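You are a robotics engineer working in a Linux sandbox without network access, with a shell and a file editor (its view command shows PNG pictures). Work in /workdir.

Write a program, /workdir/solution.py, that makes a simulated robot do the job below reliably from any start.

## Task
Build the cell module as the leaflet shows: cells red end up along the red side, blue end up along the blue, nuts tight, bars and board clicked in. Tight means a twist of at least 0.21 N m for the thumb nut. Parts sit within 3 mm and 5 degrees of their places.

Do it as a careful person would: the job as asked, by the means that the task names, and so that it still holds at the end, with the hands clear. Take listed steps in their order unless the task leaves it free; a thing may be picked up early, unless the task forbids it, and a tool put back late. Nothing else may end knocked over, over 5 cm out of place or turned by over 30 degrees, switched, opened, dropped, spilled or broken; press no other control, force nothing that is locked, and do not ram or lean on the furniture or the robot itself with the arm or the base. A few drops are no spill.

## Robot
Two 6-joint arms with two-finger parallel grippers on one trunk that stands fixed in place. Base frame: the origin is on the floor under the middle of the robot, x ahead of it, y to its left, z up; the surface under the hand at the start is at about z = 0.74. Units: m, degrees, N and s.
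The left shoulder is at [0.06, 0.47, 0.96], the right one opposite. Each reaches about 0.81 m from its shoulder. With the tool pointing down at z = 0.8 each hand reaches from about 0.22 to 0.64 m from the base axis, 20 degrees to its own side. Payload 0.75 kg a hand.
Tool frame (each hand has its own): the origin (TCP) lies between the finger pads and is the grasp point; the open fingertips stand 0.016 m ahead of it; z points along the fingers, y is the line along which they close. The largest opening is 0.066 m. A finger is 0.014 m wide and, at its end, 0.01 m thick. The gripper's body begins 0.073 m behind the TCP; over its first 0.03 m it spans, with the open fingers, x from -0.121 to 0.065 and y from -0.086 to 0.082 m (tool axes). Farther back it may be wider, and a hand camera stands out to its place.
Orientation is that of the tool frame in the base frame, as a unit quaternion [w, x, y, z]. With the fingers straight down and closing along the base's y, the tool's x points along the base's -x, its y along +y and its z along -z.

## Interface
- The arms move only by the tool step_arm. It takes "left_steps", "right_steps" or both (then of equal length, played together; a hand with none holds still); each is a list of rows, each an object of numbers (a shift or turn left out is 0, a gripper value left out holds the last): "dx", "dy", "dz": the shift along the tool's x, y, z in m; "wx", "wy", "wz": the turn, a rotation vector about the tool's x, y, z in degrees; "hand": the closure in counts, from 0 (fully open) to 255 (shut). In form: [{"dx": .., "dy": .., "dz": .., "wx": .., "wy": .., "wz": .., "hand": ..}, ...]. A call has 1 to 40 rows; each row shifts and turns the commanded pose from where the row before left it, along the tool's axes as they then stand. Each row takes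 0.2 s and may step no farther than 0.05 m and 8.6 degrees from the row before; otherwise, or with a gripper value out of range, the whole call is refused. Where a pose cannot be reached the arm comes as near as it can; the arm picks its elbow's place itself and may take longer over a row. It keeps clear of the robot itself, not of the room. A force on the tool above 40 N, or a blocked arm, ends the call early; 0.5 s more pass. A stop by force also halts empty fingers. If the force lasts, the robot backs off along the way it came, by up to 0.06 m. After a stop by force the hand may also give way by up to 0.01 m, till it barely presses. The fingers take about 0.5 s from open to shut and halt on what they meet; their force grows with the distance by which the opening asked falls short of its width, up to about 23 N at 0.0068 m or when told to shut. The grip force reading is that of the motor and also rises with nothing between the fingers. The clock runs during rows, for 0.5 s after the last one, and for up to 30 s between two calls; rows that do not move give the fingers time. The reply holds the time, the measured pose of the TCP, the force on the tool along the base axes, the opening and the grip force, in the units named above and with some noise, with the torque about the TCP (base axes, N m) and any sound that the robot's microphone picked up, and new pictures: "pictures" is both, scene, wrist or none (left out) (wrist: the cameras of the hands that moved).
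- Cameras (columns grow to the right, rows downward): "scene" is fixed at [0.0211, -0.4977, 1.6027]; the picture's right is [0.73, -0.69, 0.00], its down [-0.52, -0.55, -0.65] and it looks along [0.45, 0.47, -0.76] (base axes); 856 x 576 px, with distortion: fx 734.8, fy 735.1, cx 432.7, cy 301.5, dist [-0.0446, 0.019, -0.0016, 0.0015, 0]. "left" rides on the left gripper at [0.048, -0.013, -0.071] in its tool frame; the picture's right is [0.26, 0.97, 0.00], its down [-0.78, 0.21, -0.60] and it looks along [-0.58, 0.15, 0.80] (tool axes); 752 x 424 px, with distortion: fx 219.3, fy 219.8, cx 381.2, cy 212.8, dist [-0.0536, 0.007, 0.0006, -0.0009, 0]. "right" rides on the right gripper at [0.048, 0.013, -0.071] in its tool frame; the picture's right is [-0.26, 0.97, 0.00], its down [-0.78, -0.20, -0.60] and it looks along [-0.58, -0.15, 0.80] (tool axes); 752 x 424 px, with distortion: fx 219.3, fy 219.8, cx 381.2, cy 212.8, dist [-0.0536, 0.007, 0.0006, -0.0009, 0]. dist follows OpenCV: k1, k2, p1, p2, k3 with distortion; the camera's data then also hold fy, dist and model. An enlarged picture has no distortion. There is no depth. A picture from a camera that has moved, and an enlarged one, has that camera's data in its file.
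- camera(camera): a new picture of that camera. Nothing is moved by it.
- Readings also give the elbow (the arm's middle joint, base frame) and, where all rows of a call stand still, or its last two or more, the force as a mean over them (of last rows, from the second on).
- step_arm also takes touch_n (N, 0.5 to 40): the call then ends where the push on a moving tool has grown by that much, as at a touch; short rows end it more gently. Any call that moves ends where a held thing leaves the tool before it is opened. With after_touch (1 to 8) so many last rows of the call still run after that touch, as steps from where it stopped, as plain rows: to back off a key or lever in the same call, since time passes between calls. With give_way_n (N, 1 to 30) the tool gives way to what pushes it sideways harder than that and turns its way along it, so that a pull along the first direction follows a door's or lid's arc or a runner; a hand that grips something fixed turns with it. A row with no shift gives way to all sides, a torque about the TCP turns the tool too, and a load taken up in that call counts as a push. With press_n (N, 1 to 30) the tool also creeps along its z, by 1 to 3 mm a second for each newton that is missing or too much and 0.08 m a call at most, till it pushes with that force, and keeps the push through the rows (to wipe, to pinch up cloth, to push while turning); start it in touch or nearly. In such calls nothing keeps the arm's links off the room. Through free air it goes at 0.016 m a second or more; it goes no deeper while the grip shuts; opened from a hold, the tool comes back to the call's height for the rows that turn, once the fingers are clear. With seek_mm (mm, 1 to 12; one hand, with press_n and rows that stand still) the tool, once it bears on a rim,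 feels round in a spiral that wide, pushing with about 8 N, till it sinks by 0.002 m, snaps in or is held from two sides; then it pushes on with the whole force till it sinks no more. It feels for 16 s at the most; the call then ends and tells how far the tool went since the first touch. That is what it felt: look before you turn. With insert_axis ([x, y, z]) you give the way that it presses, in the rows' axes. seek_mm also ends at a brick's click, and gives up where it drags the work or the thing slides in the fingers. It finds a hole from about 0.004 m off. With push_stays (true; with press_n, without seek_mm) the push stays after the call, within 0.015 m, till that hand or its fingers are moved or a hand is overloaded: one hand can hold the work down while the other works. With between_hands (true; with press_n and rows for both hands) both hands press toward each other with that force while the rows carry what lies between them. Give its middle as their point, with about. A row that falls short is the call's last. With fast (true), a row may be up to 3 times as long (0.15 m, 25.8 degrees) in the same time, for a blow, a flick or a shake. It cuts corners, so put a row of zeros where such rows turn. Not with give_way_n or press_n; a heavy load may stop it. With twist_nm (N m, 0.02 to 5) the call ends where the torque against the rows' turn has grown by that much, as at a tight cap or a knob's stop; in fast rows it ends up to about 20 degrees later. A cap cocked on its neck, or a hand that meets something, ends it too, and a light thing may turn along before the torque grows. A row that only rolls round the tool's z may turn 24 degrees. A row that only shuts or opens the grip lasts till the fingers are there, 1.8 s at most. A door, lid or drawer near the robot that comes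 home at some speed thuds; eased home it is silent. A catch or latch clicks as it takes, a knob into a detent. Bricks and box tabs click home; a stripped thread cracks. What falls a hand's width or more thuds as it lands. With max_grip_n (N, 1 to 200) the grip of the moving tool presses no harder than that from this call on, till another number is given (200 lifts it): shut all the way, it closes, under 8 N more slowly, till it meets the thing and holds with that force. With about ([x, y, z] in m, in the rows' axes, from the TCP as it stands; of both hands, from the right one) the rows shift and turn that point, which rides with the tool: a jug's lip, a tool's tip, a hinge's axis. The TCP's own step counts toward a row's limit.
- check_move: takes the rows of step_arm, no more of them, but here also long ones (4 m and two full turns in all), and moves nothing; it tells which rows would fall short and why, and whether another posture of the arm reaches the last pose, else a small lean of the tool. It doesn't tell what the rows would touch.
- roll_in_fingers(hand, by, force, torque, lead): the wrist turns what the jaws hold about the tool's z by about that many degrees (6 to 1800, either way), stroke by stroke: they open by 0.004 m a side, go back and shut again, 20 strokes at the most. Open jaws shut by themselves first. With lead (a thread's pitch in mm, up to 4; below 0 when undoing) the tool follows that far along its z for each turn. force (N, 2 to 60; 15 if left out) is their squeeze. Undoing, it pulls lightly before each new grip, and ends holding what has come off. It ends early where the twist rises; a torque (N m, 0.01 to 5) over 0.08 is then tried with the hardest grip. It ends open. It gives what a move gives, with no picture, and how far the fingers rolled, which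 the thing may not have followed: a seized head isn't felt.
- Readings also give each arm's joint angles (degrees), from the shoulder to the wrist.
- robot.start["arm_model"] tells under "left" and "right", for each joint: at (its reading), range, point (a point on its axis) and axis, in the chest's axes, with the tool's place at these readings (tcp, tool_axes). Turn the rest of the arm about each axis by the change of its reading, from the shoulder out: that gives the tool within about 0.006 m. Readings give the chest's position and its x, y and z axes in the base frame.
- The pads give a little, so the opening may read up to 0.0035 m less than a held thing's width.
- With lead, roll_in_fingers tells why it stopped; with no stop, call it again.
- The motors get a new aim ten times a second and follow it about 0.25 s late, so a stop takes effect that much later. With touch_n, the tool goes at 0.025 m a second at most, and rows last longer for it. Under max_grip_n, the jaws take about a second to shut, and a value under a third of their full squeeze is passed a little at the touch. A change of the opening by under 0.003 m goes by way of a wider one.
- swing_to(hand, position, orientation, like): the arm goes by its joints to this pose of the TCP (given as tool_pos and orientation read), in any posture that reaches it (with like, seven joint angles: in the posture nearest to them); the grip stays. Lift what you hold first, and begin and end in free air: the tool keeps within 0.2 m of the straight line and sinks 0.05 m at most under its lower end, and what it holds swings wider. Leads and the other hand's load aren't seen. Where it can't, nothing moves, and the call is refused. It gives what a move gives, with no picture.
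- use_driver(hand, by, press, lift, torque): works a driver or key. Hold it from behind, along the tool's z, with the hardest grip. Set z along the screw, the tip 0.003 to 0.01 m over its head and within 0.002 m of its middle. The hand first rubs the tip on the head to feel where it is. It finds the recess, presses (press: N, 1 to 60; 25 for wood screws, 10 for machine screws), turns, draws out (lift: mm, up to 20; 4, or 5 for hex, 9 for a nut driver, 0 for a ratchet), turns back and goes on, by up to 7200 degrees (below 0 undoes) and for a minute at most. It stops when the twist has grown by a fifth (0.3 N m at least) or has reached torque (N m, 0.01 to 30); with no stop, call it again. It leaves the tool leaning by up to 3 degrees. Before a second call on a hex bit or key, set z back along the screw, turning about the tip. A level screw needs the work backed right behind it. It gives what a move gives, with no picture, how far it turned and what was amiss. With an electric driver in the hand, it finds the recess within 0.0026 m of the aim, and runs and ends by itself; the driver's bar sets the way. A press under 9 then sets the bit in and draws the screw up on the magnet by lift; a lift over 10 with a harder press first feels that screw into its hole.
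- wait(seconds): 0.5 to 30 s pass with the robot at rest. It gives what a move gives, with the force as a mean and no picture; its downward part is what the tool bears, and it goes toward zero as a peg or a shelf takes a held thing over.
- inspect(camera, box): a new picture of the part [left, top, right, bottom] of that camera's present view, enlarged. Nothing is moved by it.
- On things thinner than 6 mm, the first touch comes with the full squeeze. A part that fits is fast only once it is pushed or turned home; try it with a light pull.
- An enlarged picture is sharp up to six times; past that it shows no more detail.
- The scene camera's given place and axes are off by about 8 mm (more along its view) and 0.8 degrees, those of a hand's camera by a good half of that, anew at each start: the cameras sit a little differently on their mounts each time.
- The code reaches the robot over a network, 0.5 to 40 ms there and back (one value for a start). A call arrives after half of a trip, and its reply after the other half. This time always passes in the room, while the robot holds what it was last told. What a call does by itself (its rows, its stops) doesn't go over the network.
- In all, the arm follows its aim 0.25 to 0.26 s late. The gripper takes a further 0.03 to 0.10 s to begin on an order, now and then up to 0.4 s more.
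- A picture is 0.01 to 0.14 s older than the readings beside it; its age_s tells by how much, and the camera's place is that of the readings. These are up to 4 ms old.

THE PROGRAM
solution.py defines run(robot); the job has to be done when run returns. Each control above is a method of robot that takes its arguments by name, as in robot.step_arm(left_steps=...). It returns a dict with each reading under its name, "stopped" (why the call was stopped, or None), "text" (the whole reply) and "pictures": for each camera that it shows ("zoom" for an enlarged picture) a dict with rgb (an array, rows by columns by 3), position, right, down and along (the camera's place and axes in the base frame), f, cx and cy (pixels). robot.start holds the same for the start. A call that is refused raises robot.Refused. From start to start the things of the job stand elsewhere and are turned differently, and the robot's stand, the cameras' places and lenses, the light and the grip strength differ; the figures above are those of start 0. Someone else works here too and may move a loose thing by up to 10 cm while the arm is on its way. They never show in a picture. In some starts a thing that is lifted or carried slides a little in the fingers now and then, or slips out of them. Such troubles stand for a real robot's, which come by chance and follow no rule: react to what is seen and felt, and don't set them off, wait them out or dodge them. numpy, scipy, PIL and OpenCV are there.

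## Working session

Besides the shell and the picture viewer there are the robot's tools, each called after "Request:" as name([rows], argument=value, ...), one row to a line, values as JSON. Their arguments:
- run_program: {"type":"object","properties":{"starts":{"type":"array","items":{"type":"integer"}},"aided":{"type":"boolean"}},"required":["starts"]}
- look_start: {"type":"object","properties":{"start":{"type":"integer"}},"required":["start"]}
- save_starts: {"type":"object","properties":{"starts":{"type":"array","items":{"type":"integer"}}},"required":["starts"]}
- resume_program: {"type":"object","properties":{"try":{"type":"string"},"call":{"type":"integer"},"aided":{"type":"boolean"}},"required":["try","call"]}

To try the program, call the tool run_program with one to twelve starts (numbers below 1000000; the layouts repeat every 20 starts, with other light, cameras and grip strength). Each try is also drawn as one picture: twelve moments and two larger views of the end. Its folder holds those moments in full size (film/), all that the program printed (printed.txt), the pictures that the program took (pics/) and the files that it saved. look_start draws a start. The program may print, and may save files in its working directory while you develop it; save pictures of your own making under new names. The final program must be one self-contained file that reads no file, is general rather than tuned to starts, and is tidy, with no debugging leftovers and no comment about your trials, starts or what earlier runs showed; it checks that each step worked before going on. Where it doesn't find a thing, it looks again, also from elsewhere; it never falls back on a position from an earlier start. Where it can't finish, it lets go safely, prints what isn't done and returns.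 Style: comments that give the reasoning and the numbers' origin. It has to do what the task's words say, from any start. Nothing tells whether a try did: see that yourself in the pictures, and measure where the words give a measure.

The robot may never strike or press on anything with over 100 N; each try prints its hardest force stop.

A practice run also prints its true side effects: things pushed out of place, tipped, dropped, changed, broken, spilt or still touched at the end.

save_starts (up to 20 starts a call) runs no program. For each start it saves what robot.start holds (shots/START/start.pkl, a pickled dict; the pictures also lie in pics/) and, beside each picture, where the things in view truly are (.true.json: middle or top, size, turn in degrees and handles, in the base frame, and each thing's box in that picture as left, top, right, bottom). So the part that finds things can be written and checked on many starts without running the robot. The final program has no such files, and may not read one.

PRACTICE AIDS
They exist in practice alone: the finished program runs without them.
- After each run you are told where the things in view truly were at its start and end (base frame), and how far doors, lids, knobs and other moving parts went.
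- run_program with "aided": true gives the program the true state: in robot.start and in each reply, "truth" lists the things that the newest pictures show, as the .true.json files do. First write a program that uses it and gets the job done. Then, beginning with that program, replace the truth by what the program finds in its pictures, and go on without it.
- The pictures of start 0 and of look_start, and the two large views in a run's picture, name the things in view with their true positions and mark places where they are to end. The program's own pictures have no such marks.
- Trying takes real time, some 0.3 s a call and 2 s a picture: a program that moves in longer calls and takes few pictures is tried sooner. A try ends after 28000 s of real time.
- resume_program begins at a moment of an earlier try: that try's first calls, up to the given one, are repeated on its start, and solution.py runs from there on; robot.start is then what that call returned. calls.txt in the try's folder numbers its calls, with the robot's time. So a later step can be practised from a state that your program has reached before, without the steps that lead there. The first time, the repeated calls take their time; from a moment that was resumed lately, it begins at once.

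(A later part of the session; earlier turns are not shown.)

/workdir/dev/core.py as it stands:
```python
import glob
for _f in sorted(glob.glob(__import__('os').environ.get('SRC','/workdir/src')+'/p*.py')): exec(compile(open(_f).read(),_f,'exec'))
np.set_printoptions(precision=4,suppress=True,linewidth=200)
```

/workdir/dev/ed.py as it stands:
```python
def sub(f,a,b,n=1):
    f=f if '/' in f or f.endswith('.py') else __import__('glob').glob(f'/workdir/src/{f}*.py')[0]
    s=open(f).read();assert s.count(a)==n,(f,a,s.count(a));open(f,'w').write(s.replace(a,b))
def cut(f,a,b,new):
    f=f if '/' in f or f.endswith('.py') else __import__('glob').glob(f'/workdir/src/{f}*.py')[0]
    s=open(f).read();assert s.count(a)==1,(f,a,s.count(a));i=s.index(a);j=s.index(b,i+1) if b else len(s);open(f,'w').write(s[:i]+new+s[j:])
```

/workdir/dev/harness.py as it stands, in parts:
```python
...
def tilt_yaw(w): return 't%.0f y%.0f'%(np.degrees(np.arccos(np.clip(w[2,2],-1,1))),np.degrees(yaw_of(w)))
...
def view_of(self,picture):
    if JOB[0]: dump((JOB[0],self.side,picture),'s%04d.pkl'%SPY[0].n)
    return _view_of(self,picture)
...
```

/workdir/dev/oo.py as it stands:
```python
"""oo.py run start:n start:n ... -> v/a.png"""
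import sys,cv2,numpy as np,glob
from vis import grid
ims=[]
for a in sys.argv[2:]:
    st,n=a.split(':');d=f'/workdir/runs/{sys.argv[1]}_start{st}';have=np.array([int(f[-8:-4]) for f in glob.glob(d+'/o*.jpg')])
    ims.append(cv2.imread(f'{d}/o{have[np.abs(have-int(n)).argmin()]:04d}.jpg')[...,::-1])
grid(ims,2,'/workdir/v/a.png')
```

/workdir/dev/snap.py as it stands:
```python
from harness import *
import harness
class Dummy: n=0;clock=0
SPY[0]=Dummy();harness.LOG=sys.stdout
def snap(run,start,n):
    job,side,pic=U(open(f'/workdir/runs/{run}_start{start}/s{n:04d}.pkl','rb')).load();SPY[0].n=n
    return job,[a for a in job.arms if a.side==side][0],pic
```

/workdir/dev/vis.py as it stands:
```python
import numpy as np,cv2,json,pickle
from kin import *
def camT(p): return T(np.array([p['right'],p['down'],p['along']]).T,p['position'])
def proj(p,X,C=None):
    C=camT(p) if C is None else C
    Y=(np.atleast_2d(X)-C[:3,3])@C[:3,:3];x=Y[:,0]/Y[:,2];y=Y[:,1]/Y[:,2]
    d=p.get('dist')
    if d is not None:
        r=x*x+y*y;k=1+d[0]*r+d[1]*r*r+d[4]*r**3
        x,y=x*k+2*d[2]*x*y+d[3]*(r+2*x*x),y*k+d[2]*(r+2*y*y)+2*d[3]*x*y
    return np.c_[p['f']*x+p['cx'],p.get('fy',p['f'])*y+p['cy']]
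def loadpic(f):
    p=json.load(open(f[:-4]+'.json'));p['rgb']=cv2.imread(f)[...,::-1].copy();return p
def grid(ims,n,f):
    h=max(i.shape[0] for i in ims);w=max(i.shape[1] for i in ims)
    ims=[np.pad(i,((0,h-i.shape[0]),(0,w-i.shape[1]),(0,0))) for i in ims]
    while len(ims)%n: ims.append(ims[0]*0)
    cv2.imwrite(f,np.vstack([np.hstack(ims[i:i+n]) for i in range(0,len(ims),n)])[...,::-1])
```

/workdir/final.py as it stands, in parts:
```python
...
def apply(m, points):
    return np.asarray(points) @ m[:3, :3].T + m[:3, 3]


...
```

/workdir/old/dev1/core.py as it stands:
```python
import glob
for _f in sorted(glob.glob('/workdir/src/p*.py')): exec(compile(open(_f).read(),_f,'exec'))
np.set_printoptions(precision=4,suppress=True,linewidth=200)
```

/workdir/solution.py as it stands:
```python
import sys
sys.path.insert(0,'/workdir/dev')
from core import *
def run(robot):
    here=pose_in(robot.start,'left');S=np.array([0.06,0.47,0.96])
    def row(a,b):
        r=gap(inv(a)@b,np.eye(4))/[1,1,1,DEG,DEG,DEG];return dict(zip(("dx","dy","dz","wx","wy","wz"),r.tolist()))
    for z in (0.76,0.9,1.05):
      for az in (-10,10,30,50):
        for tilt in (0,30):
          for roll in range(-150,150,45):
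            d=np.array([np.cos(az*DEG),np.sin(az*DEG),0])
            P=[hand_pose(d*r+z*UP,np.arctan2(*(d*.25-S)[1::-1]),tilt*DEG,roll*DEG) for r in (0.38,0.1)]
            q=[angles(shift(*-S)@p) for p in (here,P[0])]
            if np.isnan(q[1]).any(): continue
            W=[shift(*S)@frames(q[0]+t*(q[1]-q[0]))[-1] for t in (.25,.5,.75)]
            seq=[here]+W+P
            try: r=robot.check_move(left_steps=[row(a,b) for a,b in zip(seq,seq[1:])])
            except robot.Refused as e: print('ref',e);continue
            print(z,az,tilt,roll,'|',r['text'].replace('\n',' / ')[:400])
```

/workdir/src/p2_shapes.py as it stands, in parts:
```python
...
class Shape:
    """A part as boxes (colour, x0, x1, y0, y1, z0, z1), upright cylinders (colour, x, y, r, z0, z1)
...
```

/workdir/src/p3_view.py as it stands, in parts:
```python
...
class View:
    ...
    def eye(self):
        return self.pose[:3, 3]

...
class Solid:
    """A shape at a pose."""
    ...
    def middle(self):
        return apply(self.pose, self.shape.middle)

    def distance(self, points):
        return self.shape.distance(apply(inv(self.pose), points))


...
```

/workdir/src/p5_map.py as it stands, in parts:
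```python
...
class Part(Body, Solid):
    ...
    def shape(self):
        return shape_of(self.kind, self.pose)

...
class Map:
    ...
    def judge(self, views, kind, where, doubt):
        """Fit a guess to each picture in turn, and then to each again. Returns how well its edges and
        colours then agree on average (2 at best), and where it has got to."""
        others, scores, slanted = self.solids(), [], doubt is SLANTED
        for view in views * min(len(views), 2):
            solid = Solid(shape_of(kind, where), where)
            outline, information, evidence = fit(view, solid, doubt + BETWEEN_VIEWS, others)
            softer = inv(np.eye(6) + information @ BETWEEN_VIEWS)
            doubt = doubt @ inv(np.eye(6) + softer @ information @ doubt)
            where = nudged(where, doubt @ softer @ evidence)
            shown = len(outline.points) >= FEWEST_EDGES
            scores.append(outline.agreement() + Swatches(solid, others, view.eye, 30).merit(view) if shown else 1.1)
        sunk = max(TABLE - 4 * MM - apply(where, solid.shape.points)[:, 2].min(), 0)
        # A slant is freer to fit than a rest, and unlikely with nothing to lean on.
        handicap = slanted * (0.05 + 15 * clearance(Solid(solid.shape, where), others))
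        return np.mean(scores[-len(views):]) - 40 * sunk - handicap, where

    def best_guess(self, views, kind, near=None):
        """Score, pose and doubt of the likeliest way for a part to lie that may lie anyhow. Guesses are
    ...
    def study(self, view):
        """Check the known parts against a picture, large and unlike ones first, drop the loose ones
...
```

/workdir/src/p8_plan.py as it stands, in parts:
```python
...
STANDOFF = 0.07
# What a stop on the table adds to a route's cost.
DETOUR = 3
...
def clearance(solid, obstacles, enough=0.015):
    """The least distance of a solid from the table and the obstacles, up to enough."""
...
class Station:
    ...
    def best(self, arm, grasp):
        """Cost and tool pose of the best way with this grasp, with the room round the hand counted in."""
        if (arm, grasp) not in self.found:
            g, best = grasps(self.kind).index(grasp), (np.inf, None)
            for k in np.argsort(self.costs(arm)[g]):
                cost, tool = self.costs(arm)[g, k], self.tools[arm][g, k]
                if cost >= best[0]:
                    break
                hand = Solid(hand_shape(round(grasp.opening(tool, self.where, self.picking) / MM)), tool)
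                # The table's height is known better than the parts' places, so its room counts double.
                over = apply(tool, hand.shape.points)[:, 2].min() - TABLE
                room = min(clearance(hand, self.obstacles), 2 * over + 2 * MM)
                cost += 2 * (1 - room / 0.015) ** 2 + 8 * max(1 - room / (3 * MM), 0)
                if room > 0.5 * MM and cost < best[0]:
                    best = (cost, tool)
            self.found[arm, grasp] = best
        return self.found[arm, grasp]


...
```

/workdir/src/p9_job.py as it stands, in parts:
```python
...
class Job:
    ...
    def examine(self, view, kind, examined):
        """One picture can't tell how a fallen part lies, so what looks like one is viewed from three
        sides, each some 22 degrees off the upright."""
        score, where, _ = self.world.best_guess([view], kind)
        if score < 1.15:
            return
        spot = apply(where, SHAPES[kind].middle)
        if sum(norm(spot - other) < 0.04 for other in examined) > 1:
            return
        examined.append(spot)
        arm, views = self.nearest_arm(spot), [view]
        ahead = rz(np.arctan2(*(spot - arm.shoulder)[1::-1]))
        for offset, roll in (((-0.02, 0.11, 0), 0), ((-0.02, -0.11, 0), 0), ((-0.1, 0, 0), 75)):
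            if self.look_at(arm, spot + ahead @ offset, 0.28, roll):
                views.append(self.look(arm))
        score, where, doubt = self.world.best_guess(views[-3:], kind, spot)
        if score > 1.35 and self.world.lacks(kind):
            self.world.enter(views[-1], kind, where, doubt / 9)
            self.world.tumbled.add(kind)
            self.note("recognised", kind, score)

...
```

```bash
cd /workdir/dev; cat t20.py t19.py; ls ../runs/026_start102 | grep -E "^s10[12]"; python oo.py 026 102:1013 102:1016 102:1019 102:1022
```

```text
"""t20.py run start kind x y z n1 n2 .. : show the best guess in each view"""
from snap import *
from vis import grid
import io
os.chdir('/tmp');harness.show=lambda v:None
run,start,kind=sys.argv[1:4];T=np.array(sys.argv[4:7],float);views=[]
for n in map(int,sys.argv[7:]):
    job,arm,pic=snap(run,start,n);w=job.world
    for p in w.parts(kind):
        if p.parent is None and norm(p.middle-T)<(.03 if kind=='cell' else .06): w.remove(p)
    w.tumbled.add(kind);v=arm.view_of(pic);w.study(v);views.append(v)
ims=[]
def draw(v,where,doubt):
    s=Solid(shape_of(kind,where),where);o=fit(v,s,doubt,w.solids())[0];sw=Swatches(s,w.solids(),v.eye,30)
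    c=v.project(T);S=3;M=np.array([[S,0,376-S*c[0]],[0,S,210-S*c[1]]]);im=cv2.warpAffine(v.rgb,M,(752,420))
    for x,y,k in harness.marks(o): cv2.circle(im,(int(M[0,2]+S*x),int(M[1,2]+S*y)),2,[(0,255,0),(255,255,0),(255,0,255)][int(k)],-1)
    for (x,y),r in zip(v.project(sw.points),v.rate(sw.points,sw.colours,1)): cv2.drawMarker(im,(int(M[0,2]+S*x),int(M[1,2]+S*y)),(0,255,255) if r>.4 else (255,0,0),0,5)
    cv2.putText(im,'%.2f %.2f'%(o.agreement(),sw.merit(v)),(5,20),0,.7,(0,0,255),2);ims.append(im)
for v in views:
    s,where,doubt=w.best_guess([v],kind,T)
    if where is not None: draw(v,where,BETWEEN_VIEWS)
if len(views)>1:
    s,where,doubt=w.best_guess(views,kind,T)
    for v in views: draw(v,where,BETWEEN_VIEWS)
grid(ims,2,'/workdir/v/a.png')
"""offline test of the fallen-part recogniser on a drop run's snapshots"""
from snap import *
import glob,io,ast
from drops import NAMES
os.chdir('/tmp');harness.show=lambda v:None
run=sys.argv[1];out=sys.stdout
for start in sys.argv[2:]:
    d=f'/workdir/runs/{run}_start{start}';L=open(d+'/log.txt').read().split('\n');have=sorted(int(f[-8:-4]) for f in glob.glob(d+'/s0*.pkl')+glob.glob(d+'/s1*.pkl'))
    ev=[];n=0;cur=None
    for l in L:
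        m=re.match(r'(\d+) t=',l)
        if m: n=int(m.group(1))
        if l.startswith('DROP'): cur=dict(kind=re.match(r'DROP (.*?) [\d.]+ \(',l).group(1),n=n,T=None,end=None);ev.append(cur)
        elif cur and cur['end'] is None:
            if 'TRUTH' in l and cur['T'] is None:
                w=cur['kind'].split()[-1];w={'top':'holder'}.get(w,w);T=re.findall(w+r'(\[.*?\]) t(\S+) y(\S+)',l)
                if T and (w not in('nut','bar') or len(T)==1 or 1): cur['T']=[(np.array(ast.literal_eval(a)),float(b),float(c)) for a,b,c in T]
            if ' took ' in l or ' shove ' in l or l.startswith('SKIP'): cur['end']=n
    for e in ev:
        if not e['T'] or not e['end']: continue
        T=[t for t in e['T'] if t[1]>5 and t[0][2]>.7] or [t for t in e['T'] if e['kind'] in('board','strip')]
        if not T: continue
        T=T[-1];kind=e['kind'];views=[];harness.LOG=io.StringIO()
        for n in [n for n in have if e['n']+3<n<e['end']][:8]:
            job,arm,pic=snap(run,start,n);w=job.world
            for p in w.parts(kind):
                if p.parent is None and norm(p.middle-T[0])<(.03 if kind=='cell' else .06): w.remove(p)
            w.tumbled.add(kind);v=arm.view_of(pic);w.study(v)
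            if v.sees(T[0][None]+np.array([[.01,0,0],[-.01,0,0],[0,.01,0],[0,-.01,0]])).all(): views.append((v,w,n))
        if not views: print(start,kind,'no view',T);continue
        def res(vs,near):
            t=time.time();s,where,doubt=vs[-1][1].best_guess([v[0] for v in vs],kind,near)
            if where is None: return 'none'
            return '%.2f%s %s %s %.0fs'%(s,'RS'[doubt is SLANTED],fmt(apply(where,SHAPES[kind].middle)-T[0]),harness.tilt_yaw(where),time.time()-t)
        print(start,kind,[v[2] for v in views[:3]],'T',T[0],'t%.0f y%.0f'%T[1:],'| 1:',res(views[:1],None),'| n:',res(views[:3],T[0]) if len(views)>1 else '',flush=True)
s1013.pkl
s1016.pkl
s1019.pkl
s1022.pkl
s1025.pkl
```

View /workdir/v/a.png

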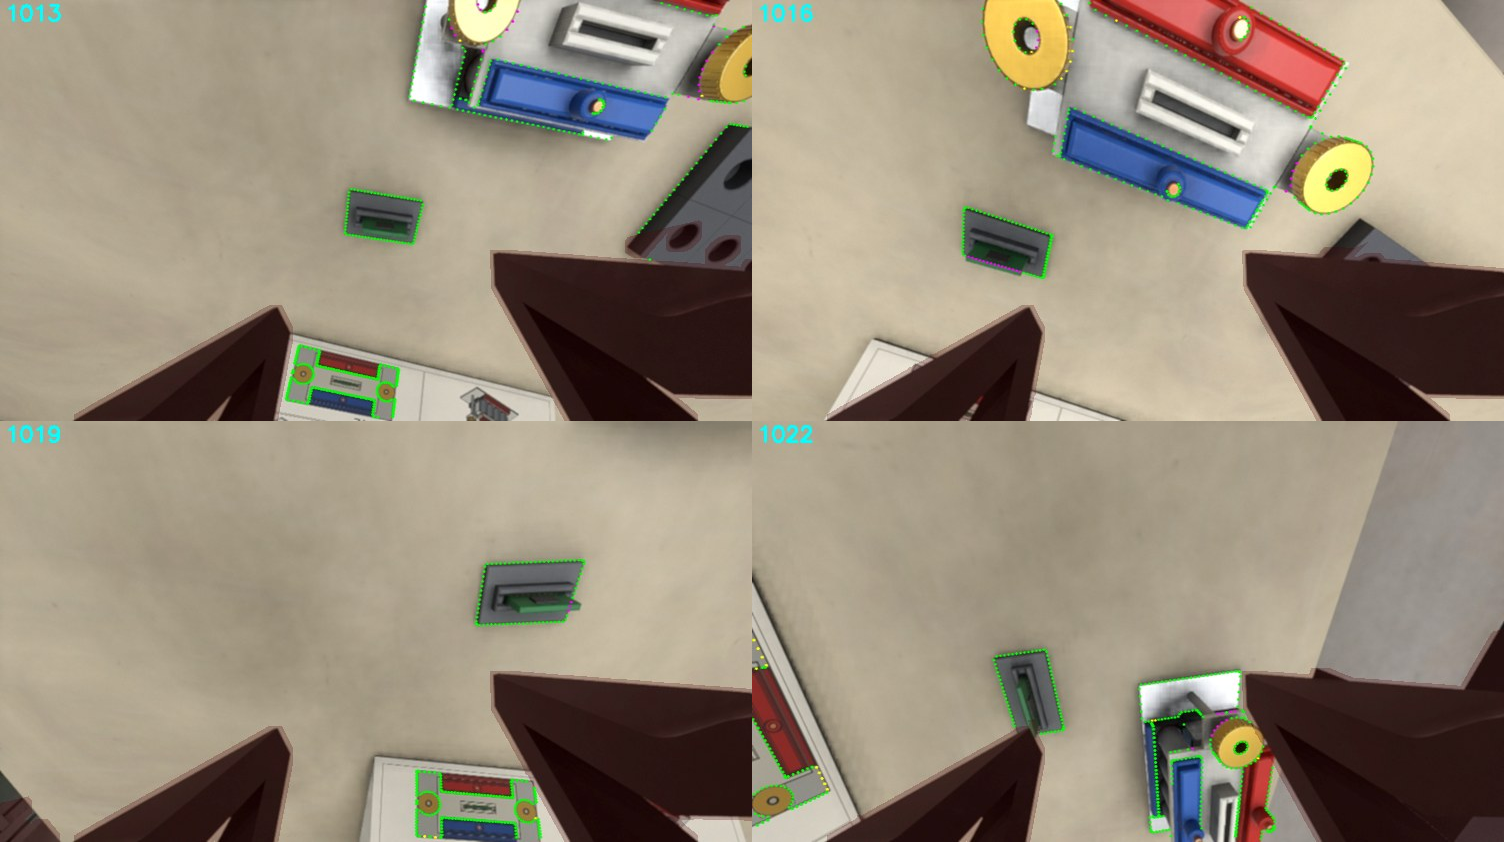

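```bash
cd /workdir; cat > /tmp/e.py <<'E'
from ed import *
sub('p5','''        sunk = max(TABLE - 4 * MM - apply(where, solid.shape.points)[:, 2].min(), 0)
        # A slant is freer to fit than a rest, and unlikely with nothing to lean on.
        handicap = slanted * (0.05 + 15 * clearance(Solid(solid.shape, where), others))
        return np.mean(scores[-len(views):]) - 40 * sunk - handicap, where
''','''        solid = Solid(solid.shape, where)
        sunk = max(TABLE - 4 * MM - apply(where, solid.shape.points)[:, 2].min(), 0)
        # A fit may slide onto a part that the map has already, or into the rack.
        buried = any(other.distance(solid.middle[None])[0] < MM for other in others)
        # A slant is freer to fit than a rest, and unlikely with nothing to lean on, or upside down.
        handicap = slanted * (0.05 + 15 * clearance(solid, others) + 0.3 * (where[2, 2] < -0.9))
        return np.mean(scores[-len(views):]) - 40 * sunk - buried - handicap, where
''')
sub('p9','if score > 1.35 and','if score > 1.45 and')
sub('p8','''# What a stop on the table adds''','''# The deck that carries the arms, with 10 mm to spare, as far as check_move lets a hand come to it.
TRUNK = Solid(Shape([(BLACK, 100, 165, -620, 620, 700, 860)]), np.eye(4))
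# What a stop on the table adds''')
sub('p8','clearance(hand, self.obstacles)','clearance(hand, self.obstacles + [TRUNK])')
E
PYTHONPATH=dev python /tmp/e.py; cat src/p3_view.py | sed -n 1,330p
```

```text
# ---------------------------------------------------------------- pictures

# Each colour as a mean and a spread of (log red/green, log blue/green, log brightness), all taken
# against the bare table in the same picture, which cancels exposure and colour cast.
LOOKS = np.array([
    [0.00, 0.00, -0.12, 0.03, 0.035, 0.24],   # WOOD
    [0.82, 0.05, -0.58, 0.25, 0.10, 0.38],    # RED
    [-0.35, 0.56, -0.60, 0.16, 0.13, 0.38],   # BLUE
    [0.11, -0.58, -0.28, 0.10, 0.16, 0.40],   # GOLD
    [-0.61, -0.33, -1.10, 0.16, 0.16, 0.35],  # GREEN
    [-0.25, 0.25, -0.48, 0.06, 0.07, 0.28],   # PAD
    [-0.04, 0.14, -1.35, 0.09, 0.11, 0.38],   # BLACK
    [-0.05, 0.15, -0.80, 0.06, 0.07, 0.32],   # SLATE
    [-0.05, 0.14, -0.72, 0.06, 0.07, 0.36],   # GREY
    [-0.06, 0.13, 0.02, 0.06, 0.07, 0.35],    # METAL
    [-0.05, 0.10, 0.08, 0.05, 0.05, 0.20],    # WHITE
    [0.32, -0.18, -0.50, 0.18, 0.16, 0.40],   # COPPER
    [-0.04, 0.13, -0.85, 0.08, 0.10, 0.30],   # DOT
    [0.00, 0.00, 0.00, 1.00, 1.00, 1.00],     # HIDDEN: shaded recesses, never matched
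    [0.25, -0.80, -1.35, 0.12, 0.35, 0.38],   # BORE: the hole in a nut, matched at its rim alone
], np.float32)
_CONTRAST = norm((LOOKS[:, None, :3] - LOOKS[:, :3]) / np.hypot(LOOKS[:, None, 3:], LOOKS[:, 3:]), axis=2)
DISTINCT = _CONTRAST > 1.3
DISTINCT[HIDDEN] = DISTINCT[:, HIDDEN] = False


def features(rgb):
    logs = np.log(np.maximum(rgb, 0) + 0.06)
    return np.stack([logs[..., 0] - logs[..., 1], logs[..., 2] - logs[..., 1],
                     np.log(np.maximum(rgb.mean(-1), 0) + 0.06) - 0.058], -1)


def unlikeness(feats, colours):
    look = LOOKS[colours]
    return np.square((feats - look[..., :3]) / look[..., 3:]).sum(-1)


def likeness(feats, colours):
    """1 for a pixel that looks just like the colour, 0.5 at about three spreads from it."""
    return 1 / (1 + np.square(unlikeness(feats, colours) / 9))


class View:
    """One picture as a pinhole camera that stands where the map has the hand's camera."""

    def __init__(self, picture, camera):
        self.camera, self.pose = camera, camera.pose
        self.f, self.centre = picture["f"], np.array([picture["cx"], picture["cy"]])
        self.rgb = np.asarray(picture["rgb"])
        self.size = np.array(self.rgb.shape[1::-1])
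        self.free = np.ones(self.rgb.shape[:2], np.uint8)
        if picture.get("dist") is not None:
            k = np.array([[self.f, 0, self.centre[0]], [0, self.f, self.centre[1]], [0, 0, 1]])
            lens = k.copy()
            lens[1, 1] = picture["fy"]
            maps = cv2.initUndistortRectifyMap(lens, np.asarray(picture["dist"], float), None, k,
                                               tuple(self.size), cv2.CV_32FC1)
            self.rgb = cv2.remap(self.rgb, *maps, cv2.INTER_CUBIC)
        self.wood = np.ones(3, np.float32)
        self.maps, self.backdrop = {}, []

    @property
    def eye(self):
        return self.pose[:3, 3]

    def depth(self, points):
        return (points - self.eye) @ self.pose[:3, 2]

    def scale(self, point):
        """Pixels to the metre at this point."""
        return self.f / max(self.depth(point), 0.03)

    def project(self, points):
        local = (np.asarray(points) - self.eye) @ self.pose[:3, :3]
        return self.centre + self.f * local[..., :2] / np.maximum(local[..., 2:], 5 * MM)

    def rays(self, pixels):
        flat = (np.asarray(pixels) - self.centre) / self.f
        return unit(np.concatenate([flat, np.ones(flat.shape[:-1] + (1,))], -1) @ self.pose[:3, :3].T)

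    def onto(self, pixels, height):
        rays = self.rays(pixels)
        return self.eye + rays * (height - self.eye[2]) / np.minimum(rays[..., 2:], -1e-3)

    def shows(self, pixels):
        at = np.clip(np.rint(pixels), 0, self.size - 1).astype(int)
        inside = ((pixels > 2) & (pixels < self.size - 3)).all(-1)
        return inside & (self.free[at[..., 1], at[..., 0]] > 0)

    def sees(self, points):
        return self.shows(self.project(points)) & (self.depth(points) > 0.02)

    def colours(self, pixels):
        """Colours at a 2-D array of pixels, relative to the table's."""
        at = np.ascontiguousarray(pixels, np.float32)
        return cv2.remap(self.rgb, at, None, cv2.INTER_LINEAR, borderMode=cv2.BORDER_REPLICATE) / self.wood

    def rate(self, points, colours, blur):
        """How much the picture, blurred by so many pixels, has these colours at these points.
        What it doesn't show counts as undecided."""
        if not self.maps:
            small = cv2.resize(self.rgb, None, fx=0.5, fy=0.5, interpolation=cv2.INTER_AREA)
            feats = features(small / self.wood)
            off = np.stack([unlikeness(feats, c) for c in range(HIDDEN)], -1)
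            maps = np.exp((off.min(-1, keepdims=True) - off) / 8) / (1 + np.square(off / 12))
            maps[cv2.resize(self.free, small.shape[1::-1], interpolation=cv2.INTER_NEAREST) == 0] = 0.3
            maps[[0, -1]] = maps[:, [0, -1]] = 0.3
            self.maps[0] = maps
        level = int(np.clip(np.rint(np.log2(max(blur, 1))), 0, 3))
        if level not in self.maps:
            widened = cv2.dilate(self.maps[0], cv2.getStructuringElement(cv2.MORPH_ELLIPSE, (2 * level + 1,) * 2))
            self.maps[level] = cv2.GaussianBlur(widened, (0, 0), 2 ** level / 2.5)
        maps = self.maps[level]
        at = np.clip(self.project(points) / 2 + 0.25, 0, np.array(maps.shape[1::-1]) - 1).astype(np.int32)
        return maps[at[..., 1], at[..., 0], colours]

    def mask(self, points, where=True):
        """Rule out the pixels behind the convex hull of these points, or some of them."""
        pixels, hull = np.clip(self.project(points), -2e4, 2e4), np.zeros_like(self.free)
        cv2.fillConvexPoly(hull, cv2.convexHull(np.rint(pixels).astype(np.int32)), 1)
        self.free[(hull > 0) & where] = 0

    def balance(self, fallback):
        """Take the table's colour from the warm, bright pixels that look at the work area."""
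        grid = np.stack(np.meshgrid(*(np.arange(4, n - 4, 6) for n in self.size)), -1).reshape(-1, 2)
        spot = self.onto(grid, TABLE)
        keep = self.shows(grid) & (np.abs(spot[:, :2] - [0.46, 0]) < [0.24, 0.58]).all(1)
        rgb = self.rgb[grid[keep, 1], grid[keep, 0]].astype(np.float32) + 1
        red, blue = rgb[:, 0] / rgb[:, 1], rgb[:, 2] / rgb[:, 1]
        rgb = rgb[(red > 0.98) & (red < 1.3) & (blue > 0.65) & (blue < 0.96) & (rgb[:, 1] > 70)]
        enough = len(rgb) > 150
        self.wood = np.median(rgb[rgb[:, 1] >= np.percentile(rgb[:, 1], 40)], 0) if enough else fallback
        return self.wood


class Solid:
    """A shape at a pose."""

    def __init__(self, shape, where):
        self.shape, self.pose = shape, where

    @property
    def middle(self):
        return apply(self.pose, self.shape.middle)

    def distance(self, points):
        return self.shape.distance(apply(inv(self.pose), points))


def first_hits(solids, eye, rays):
    """Distance and colour of what each ray meets first; the table is taken to lie behind all."""
    depth, colour = np.full(len(rays), np.inf), np.full(len(rays), WOOD)
    for solid in solids:
        to = solid.middle - eye
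        k = np.flatnonzero(np.square(rays @ to) > to @ to - solid.shape.radius ** 2)
        if len(k):
            d, c = solid.shape.cast(apply(inv(solid.pose), eye), rays[k] @ solid.pose[:3, :3])
            nearer = d < depth[k]
            depth[k[nearer]], colour[k[nearer]] = d[nearer], c[nearer]
    return depth, colour


class Outline:
    """The visible edges of one solid that have a clearly different colour on either side."""

    def __init__(self, view, solid, others):
        self.view, self.solid = view, solid
        points, tangents = solid.shape.edges_from(apply(inv(solid.pose), view.eye))
        world = apply(solid.pose, points)
        # Faces seen at a grazing angle mirror the table, so edges that run away from the eye are left out.
        facing = np.abs((unit(world - view.eye) @ solid.pose[:3, :3] * tangents).sum(1)) < 0.93
        k = np.flatnonzero(view.sees(world) & facing)
        depth = first_hits([solid] + others, view.eye, unit(world[k] - view.eye))[0]
        k = k[depth > norm(world[k] - view.eye, axis=1) - 0.6 * MM]
        pixels = view.project(world[k])
        along = unit(view.project(world[k] + 0.1 * MM * tangents[k] @ solid.pose[:3, :3].T) - pixels)
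        normals = np.c_[along[:, 1], -along[:, 0]]
        probes = pixels[:, None] + np.array([-2.6, -0.5, 0.5, 2.6])[:, None] * normals[:, None]
        seen = first_hits([solid] + others, view.eye, view.rays(probes.reshape(-1, 2)))[1].reshape(-1, 4)
        good = (seen[:, 0] == seen[:, 1]) & (seen[:, 2] == seen[:, 3]) & DISTINCT[seen[:, 1], seen[:, 2]]
        self.points, self.normals, self.colours = points[k[good]], normals[good], seen[good, 1:3]
        self.found, self.weights = pixels[good], np.zeros(good.sum())
        self.crosswise = np.abs(tangents[k[good], 0]) < 0.5

    def match(self, reach):
        """Seek each edge along its normal, up to reach pixels from where it should lie."""
        view = self.view
        pixels = view.project(apply(self.solid.pose, self.points))
        steps = np.arange(-reach - 3, reach + 4)
        line = pixels[:, None] + steps[:, None] * self.normals[:, None]
        along = self.normals[:, None, ::-1] * [0.7, -0.7]
        rgb = (view.colours(line + along) + view.colours(line - along)) / 2
        before, after = features((rgb[:, :-6] + rgb[:, 1:-5]) / 2), features((rgb[:, 5:-1] + rgb[:, 6:]) / 2)
        a, b = self.colours[:, :1], self.colours[:, 1:]
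        # What should be table may as well be floor, shadow or an arm, so it need not look like wood.
        fits = (np.maximum(likeness(before, a), 0.4 * (a == WOOD))
                * np.maximum(likeness(after, b), 0.4 * (b == WOOD)))
        scale = np.hypot(LOOKS[a, 3:], LOOKS[b, 3:])
        wanted = (LOOKS[b, :3] - LOOKS[a, :3]) / scale
        change = ((after - before) / scale * wanted).sum(-1) / np.square(wanted).sum(-1)
        steep = norm(rgb[:, 4:-2] - rgb[:, 2:-4], axis=2)
        score = fits * np.clip(change / 0.7, 0, 1) * np.minimum(steep / 0.12, 1) * view.shows(line[:, 3:-3])
        best = (score * (1 + 0.3 * np.sqrt(steep)) / (1 + 0.5 * np.square(steps[3:-3] / reach))).argmax(1)
        rows = np.arange(len(pixels))
        near = rgb[rows[:, None], best[:, None] + np.arange(7)]
        slope = np.square(np.maximum((np.diff(near, axis=1) * (near[:, 5:6] - near[:, 1:2])).sum(-1), 0))
        offset = steps[best] + slope @ (np.arange(6) + 0.5) / (slope.sum(1) + 1e-12)
        self.found = pixels + offset[:, None] * self.normals
        self.weights = np.where(score[rows, best] > 0.2, score[rows, best], 0)

    def misses(self):
        """Pixel error of each edge, with its derivatives by a nudge of the solid."""
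        view = self.view
        world = apply(self.solid.pose, self.points)
        pixels = view.project(world)
        slant = ((pixels - view.centre) * self.normals).sum(1)
        grad = np.c_[view.f * self.normals, -slant] @ view.pose[:3, :3].T / view.depth(world)[:, None]
        return (((self.found - pixels) * self.normals).sum(1),
                np.c_[grad, np.cross(world - self.solid.pose[:3, 3], grad)])

    def agreement(self, which=slice(None)):
        """The share of the edges that were found within 1.5 pixels or about half a millimetre."""
        if not len(self.points):
            return 0.0
        near = max(1.5, 0.55 * MM * self.view.scale(apply(self.solid.pose, self.points.mean(0))))
        return np.mean(((self.weights > 0) & (np.abs(self.misses()[0]) < near))[which])


FEWEST_EDGES = 12


def fit(view, solid, doubt, others, outline_type=Outline, guess=None):
    """Move the solid within its doubt till its edges lie on the picture's.

    Returns the outline, and the picture's evidence on the nudge from the solid's first pose as an
    information matrix and vector."""
    home, basis = solid.pose, root(doubt)
    if guess is not None:
        x = np.linalg.lstsq(basis, gap(guess, home), rcond=None)[0]
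    else:
        x = align(view, solid, basis, others) if outline_type is Outline else np.zeros(6)
    solid.pose = nudged(home, basis @ x)
    for reach in (8, 4, 3, 2) if outline_type is Outline else (40, 25, 14, 8, 4, 3, 2):
        if reach in (40, 8, 3):
            outline = outline_type(view, solid, others)
        if len(outline.points) < FEWEST_EDGES:
            return outline, np.zeros((6, 6)), np.zeros(6)
        outline.match(reach)
        for width in (0.6 * reach, 0.35 * reach, 0.25 * reach):
            miss, jacobian = outline.misses()
            w = outline.weights / (1 + np.square(miss / max(width, 0.6)))
            # Neighbouring edge points err alike, so a solid counts as 40 points at most.
            w *= 40 / max(outline.weights.sum(), 40) / max(0.15 * reach, 0.45) ** 2
            information = jacobian.T @ (jacobian * w[:, None])
            evidence = jacobian.T @ (w * miss) + information @ basis @ x
            x = np.linalg.solve(np.eye(6) + basis.T @ information @ basis, basis.T @ evidence)
            solid.pose = nudged(home, basis @ x)
    return outline, information, evidence


class Swatches:
    """Some visible points well inside each colour of a solid and of the table round it."""

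    def __init__(self, solid, others, eye, count, ground=True):
        rng = np.random.default_rng(0)
        edges = solid.shape.points[solid.shape.tints != HIDDEN]
        near = apply(solid.pose, edges[rng.integers(len(edges), size=400)])
        rays = unit(near + rng.normal(0, 5 * MM, near.shape) - eye)
        depth, colour = first_hits([solid], eye, rays)
        keep = (first_hits(others, eye, rays)[0] >= depth) & (colour != HIDDEN) & (ground | (colour != WOOD))
        depth = np.where(colour == WOOD, norm(near - eye, axis=1), depth)
        points, colour = (eye + rays * depth[:, None])[keep], colour[keep]
        # The vivid colours come in stripes only 3 mm wide; the others leave more room.
        margin = np.where((colour >= RED) & (colour <= PAD), 0.7 * MM, 1.6 * MM)
        steep = np.zeros(len(points), bool)
        for step in (1, 1, 1), (1, -1, -1), (-1, 1, -1), (-1, -1, 1):
            depth, beside = first_hits([solid], eye, unit(points + np.outer(margin, step) - eye))
            colour[beside != colour] = HIDDEN
            steep |= (beside != WOOD) & (np.abs(depth - norm(points - eye, axis=1)) > 4 * margin)
        groups = [np.flatnonzero(colour == c)[:count] for c in range(HIDDEN) if (colour == c).sum() > 2]
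        k = np.concatenate(groups + [np.zeros(0, int)])
        self.points, self.colours, self.grazed = points[k], colour[k], steep[k]
        member = self.colours[:, None] == np.unique(self.colours)
        self.means = member / np.maximum(member.sum(0), 1)

    def score(self, rates):
        """Every colour has to be there, so their shares count by their geometric mean."""
        return np.exp(np.log(rates @ self.means + 0.02).sum(-1) / max(self.means.shape[1], 2))

    def merit(self, view):
        """The score over the points that a picture shows; grazed ones may mirror the table, and can be left out."""
        rates, shown, merits = view.rate(self.points, self.colours, 1), view.sees(self.points), []
        for counted in (shown, shown & ~self.grazed):
            weights = self.means * counted[:, None]
            weights = weights[:, np.count_nonzero(weights, axis=0) > 2]
            merits += [np.exp(np.log(rates @ weights / weights.sum(0) + 0.02).mean())] if weights.size else []
        return max(merits, default=0.5)


def align(view, solid, basis, others):
    """Rough search by colour, for errors too large for the edges: it draws nudges from the doubt,
    keeps the best, and draws again round them. Returns the best in units of the basis."""
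    rng = np.random.default_rng(0)
    mean, width = np.zeros(6), np.eye(6) * 1.2
    reach = (norm(basis[:3]) + solid.shape.radius * norm(basis[3:])) * view.scale(solid.middle)
    if reach < 3:
        return mean
    swatches = Swatches(solid, others, view.eye, 30)
    arms = (swatches.points - solid.pose[:3, 3]).T
    for blur, draws in ((4, int(np.clip(reach ** 2, 1500, 30000))), (2, 500), (1, 400), (1, 300))[int(reach < 10):]:
        x = mean + rng.normal(size=(draws, 6)) @ width.T
        d = x @ basis.T
        moved = (Rotation.from_rotvec(d[:, 3:]).as_matrix() @ arms).transpose(0, 2, 1)
        score = swatches.score(view.rate(moved + solid.pose[:3, 3] + d[:, None, :3], swatches.colours, blur))
        best = x[np.argsort(0.006 * np.square(x).sum(1) - score)[:16]]
        mean = best[:4].mean(0) if blur < 4 else best[0]
        width = root(np.cov(best.T) * 0.7 + np.eye(6) * (blur / reach) ** 2)
    return mean
```

```bash
cd /workdir/dev; cat > /tmp/g.py <<'E'
from snap import *
import io
os.chdir('/tmp');harness.show=lambda v:None
def test(run,start,kind,T,ns):
    views=[];T=np.array(T)
    for n in ns:
        job,arm,pic=snap(run,start,n);w=job.world
        v=arm.view_of(pic);w.study(v);views.append(v)
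    s,where,doubt=w.best_guess(views,kind,T)
    print(start,kind,s,where is not None and (apply(where,SHAPES[kind].middle).round(4),harness.tilt_yaw(where)))
test('026','102','board',(.57,-.16,.764),(1016,1019,1022))
test('026','103','cell',(.393,.04,.756),(544,547,550))
test('026','101','cell',(.324,.1,.81),(432,435,438))
test('026','103','cell',(.428,-.18,.775),(578,581,584))
E
PYTHONPATH=$PYTHONPATH:/workdir/dev python /tmp/g.py 2>&1 | grep -v look#; ls ../runs/026_start112 | grep -E "^s(89|90)"; (cd ..; CHECK=1 timeout 500 python dev/mock.py 0 2>&1 | tail -5)
```

```text
   ranked#1022 board x3 1.84S(570.5 -160.3 763.3)t2 y98 1.63R(571.2 -160.8 763.6)t0 y-82 1.63R(571.2 -160.8 763.6)t0 y98 1.63R(571.2 -160.4 763.6)t0 y-82
102 board 1.8434612749477068 (array([ 0.5705, -0.1603,  0.7633]), 't2 y98')
   ranked#550 cell x3 1.80S(391.9 43.4 767.8)t90 y-42 1.80S(392.1 43.4 767.6)t90 y-42 1.80S(392.1 43.4 767.5)t90 y-42 1.80S(391.8 43.1 767.1)t89 y-42
103 cell 1.8037731543678066 (array([0.3919, 0.0434, 0.7678]), 't90 y-42')
   ranked#438 cell x3 0.93R(291.6 71.7 775.0)t0 y-0 0.88R(286.0 100.0 775.1)t0 y0 0.74S(316.8 61.9 824.7)t106 y-32 0.64S(330.2 100.4 798.5)t84 y-66
101 cell 0.9310591358547496 (array([0.2916, 0.0717, 0.775 ]), 't0 y-0')
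   ranked#584 cell x3 0.76S(379.1 -186.2 823.1)t26 y-70 0.75S(375.9 -176.0 801.9)t52 y-165 0.74S(361.6 -199.3 837.5)t118 y-163 0.70S(395.0 -164.8 805.1)t90 y179
103 cell 0.7616264612335184 (array([ 0.3791, -0.1862,  0.8231]), 't26 y-70')
0 33s rows 440s low 2.7 let_go:cell  st:>l-8 ce:>r16 ce:>l16 ce:>l8 ce:>l0 ce:>l0H>r0 ce:>l0H>r0 ce:>l0H>r0 ce:>r16H>l0 to:>r0 nu:>r0 nu:>r0 re:>r0 bl:>r0 bo:>r0
```

```bash
cd /workdir; cp -r src old/src_028; printf "import sys\nsys.path.insert(0,'/workdir/dev')\nfrom harness import whole\ndef run(robot): whole(robot)\n" > solution.py
```

```text
(no output)
```

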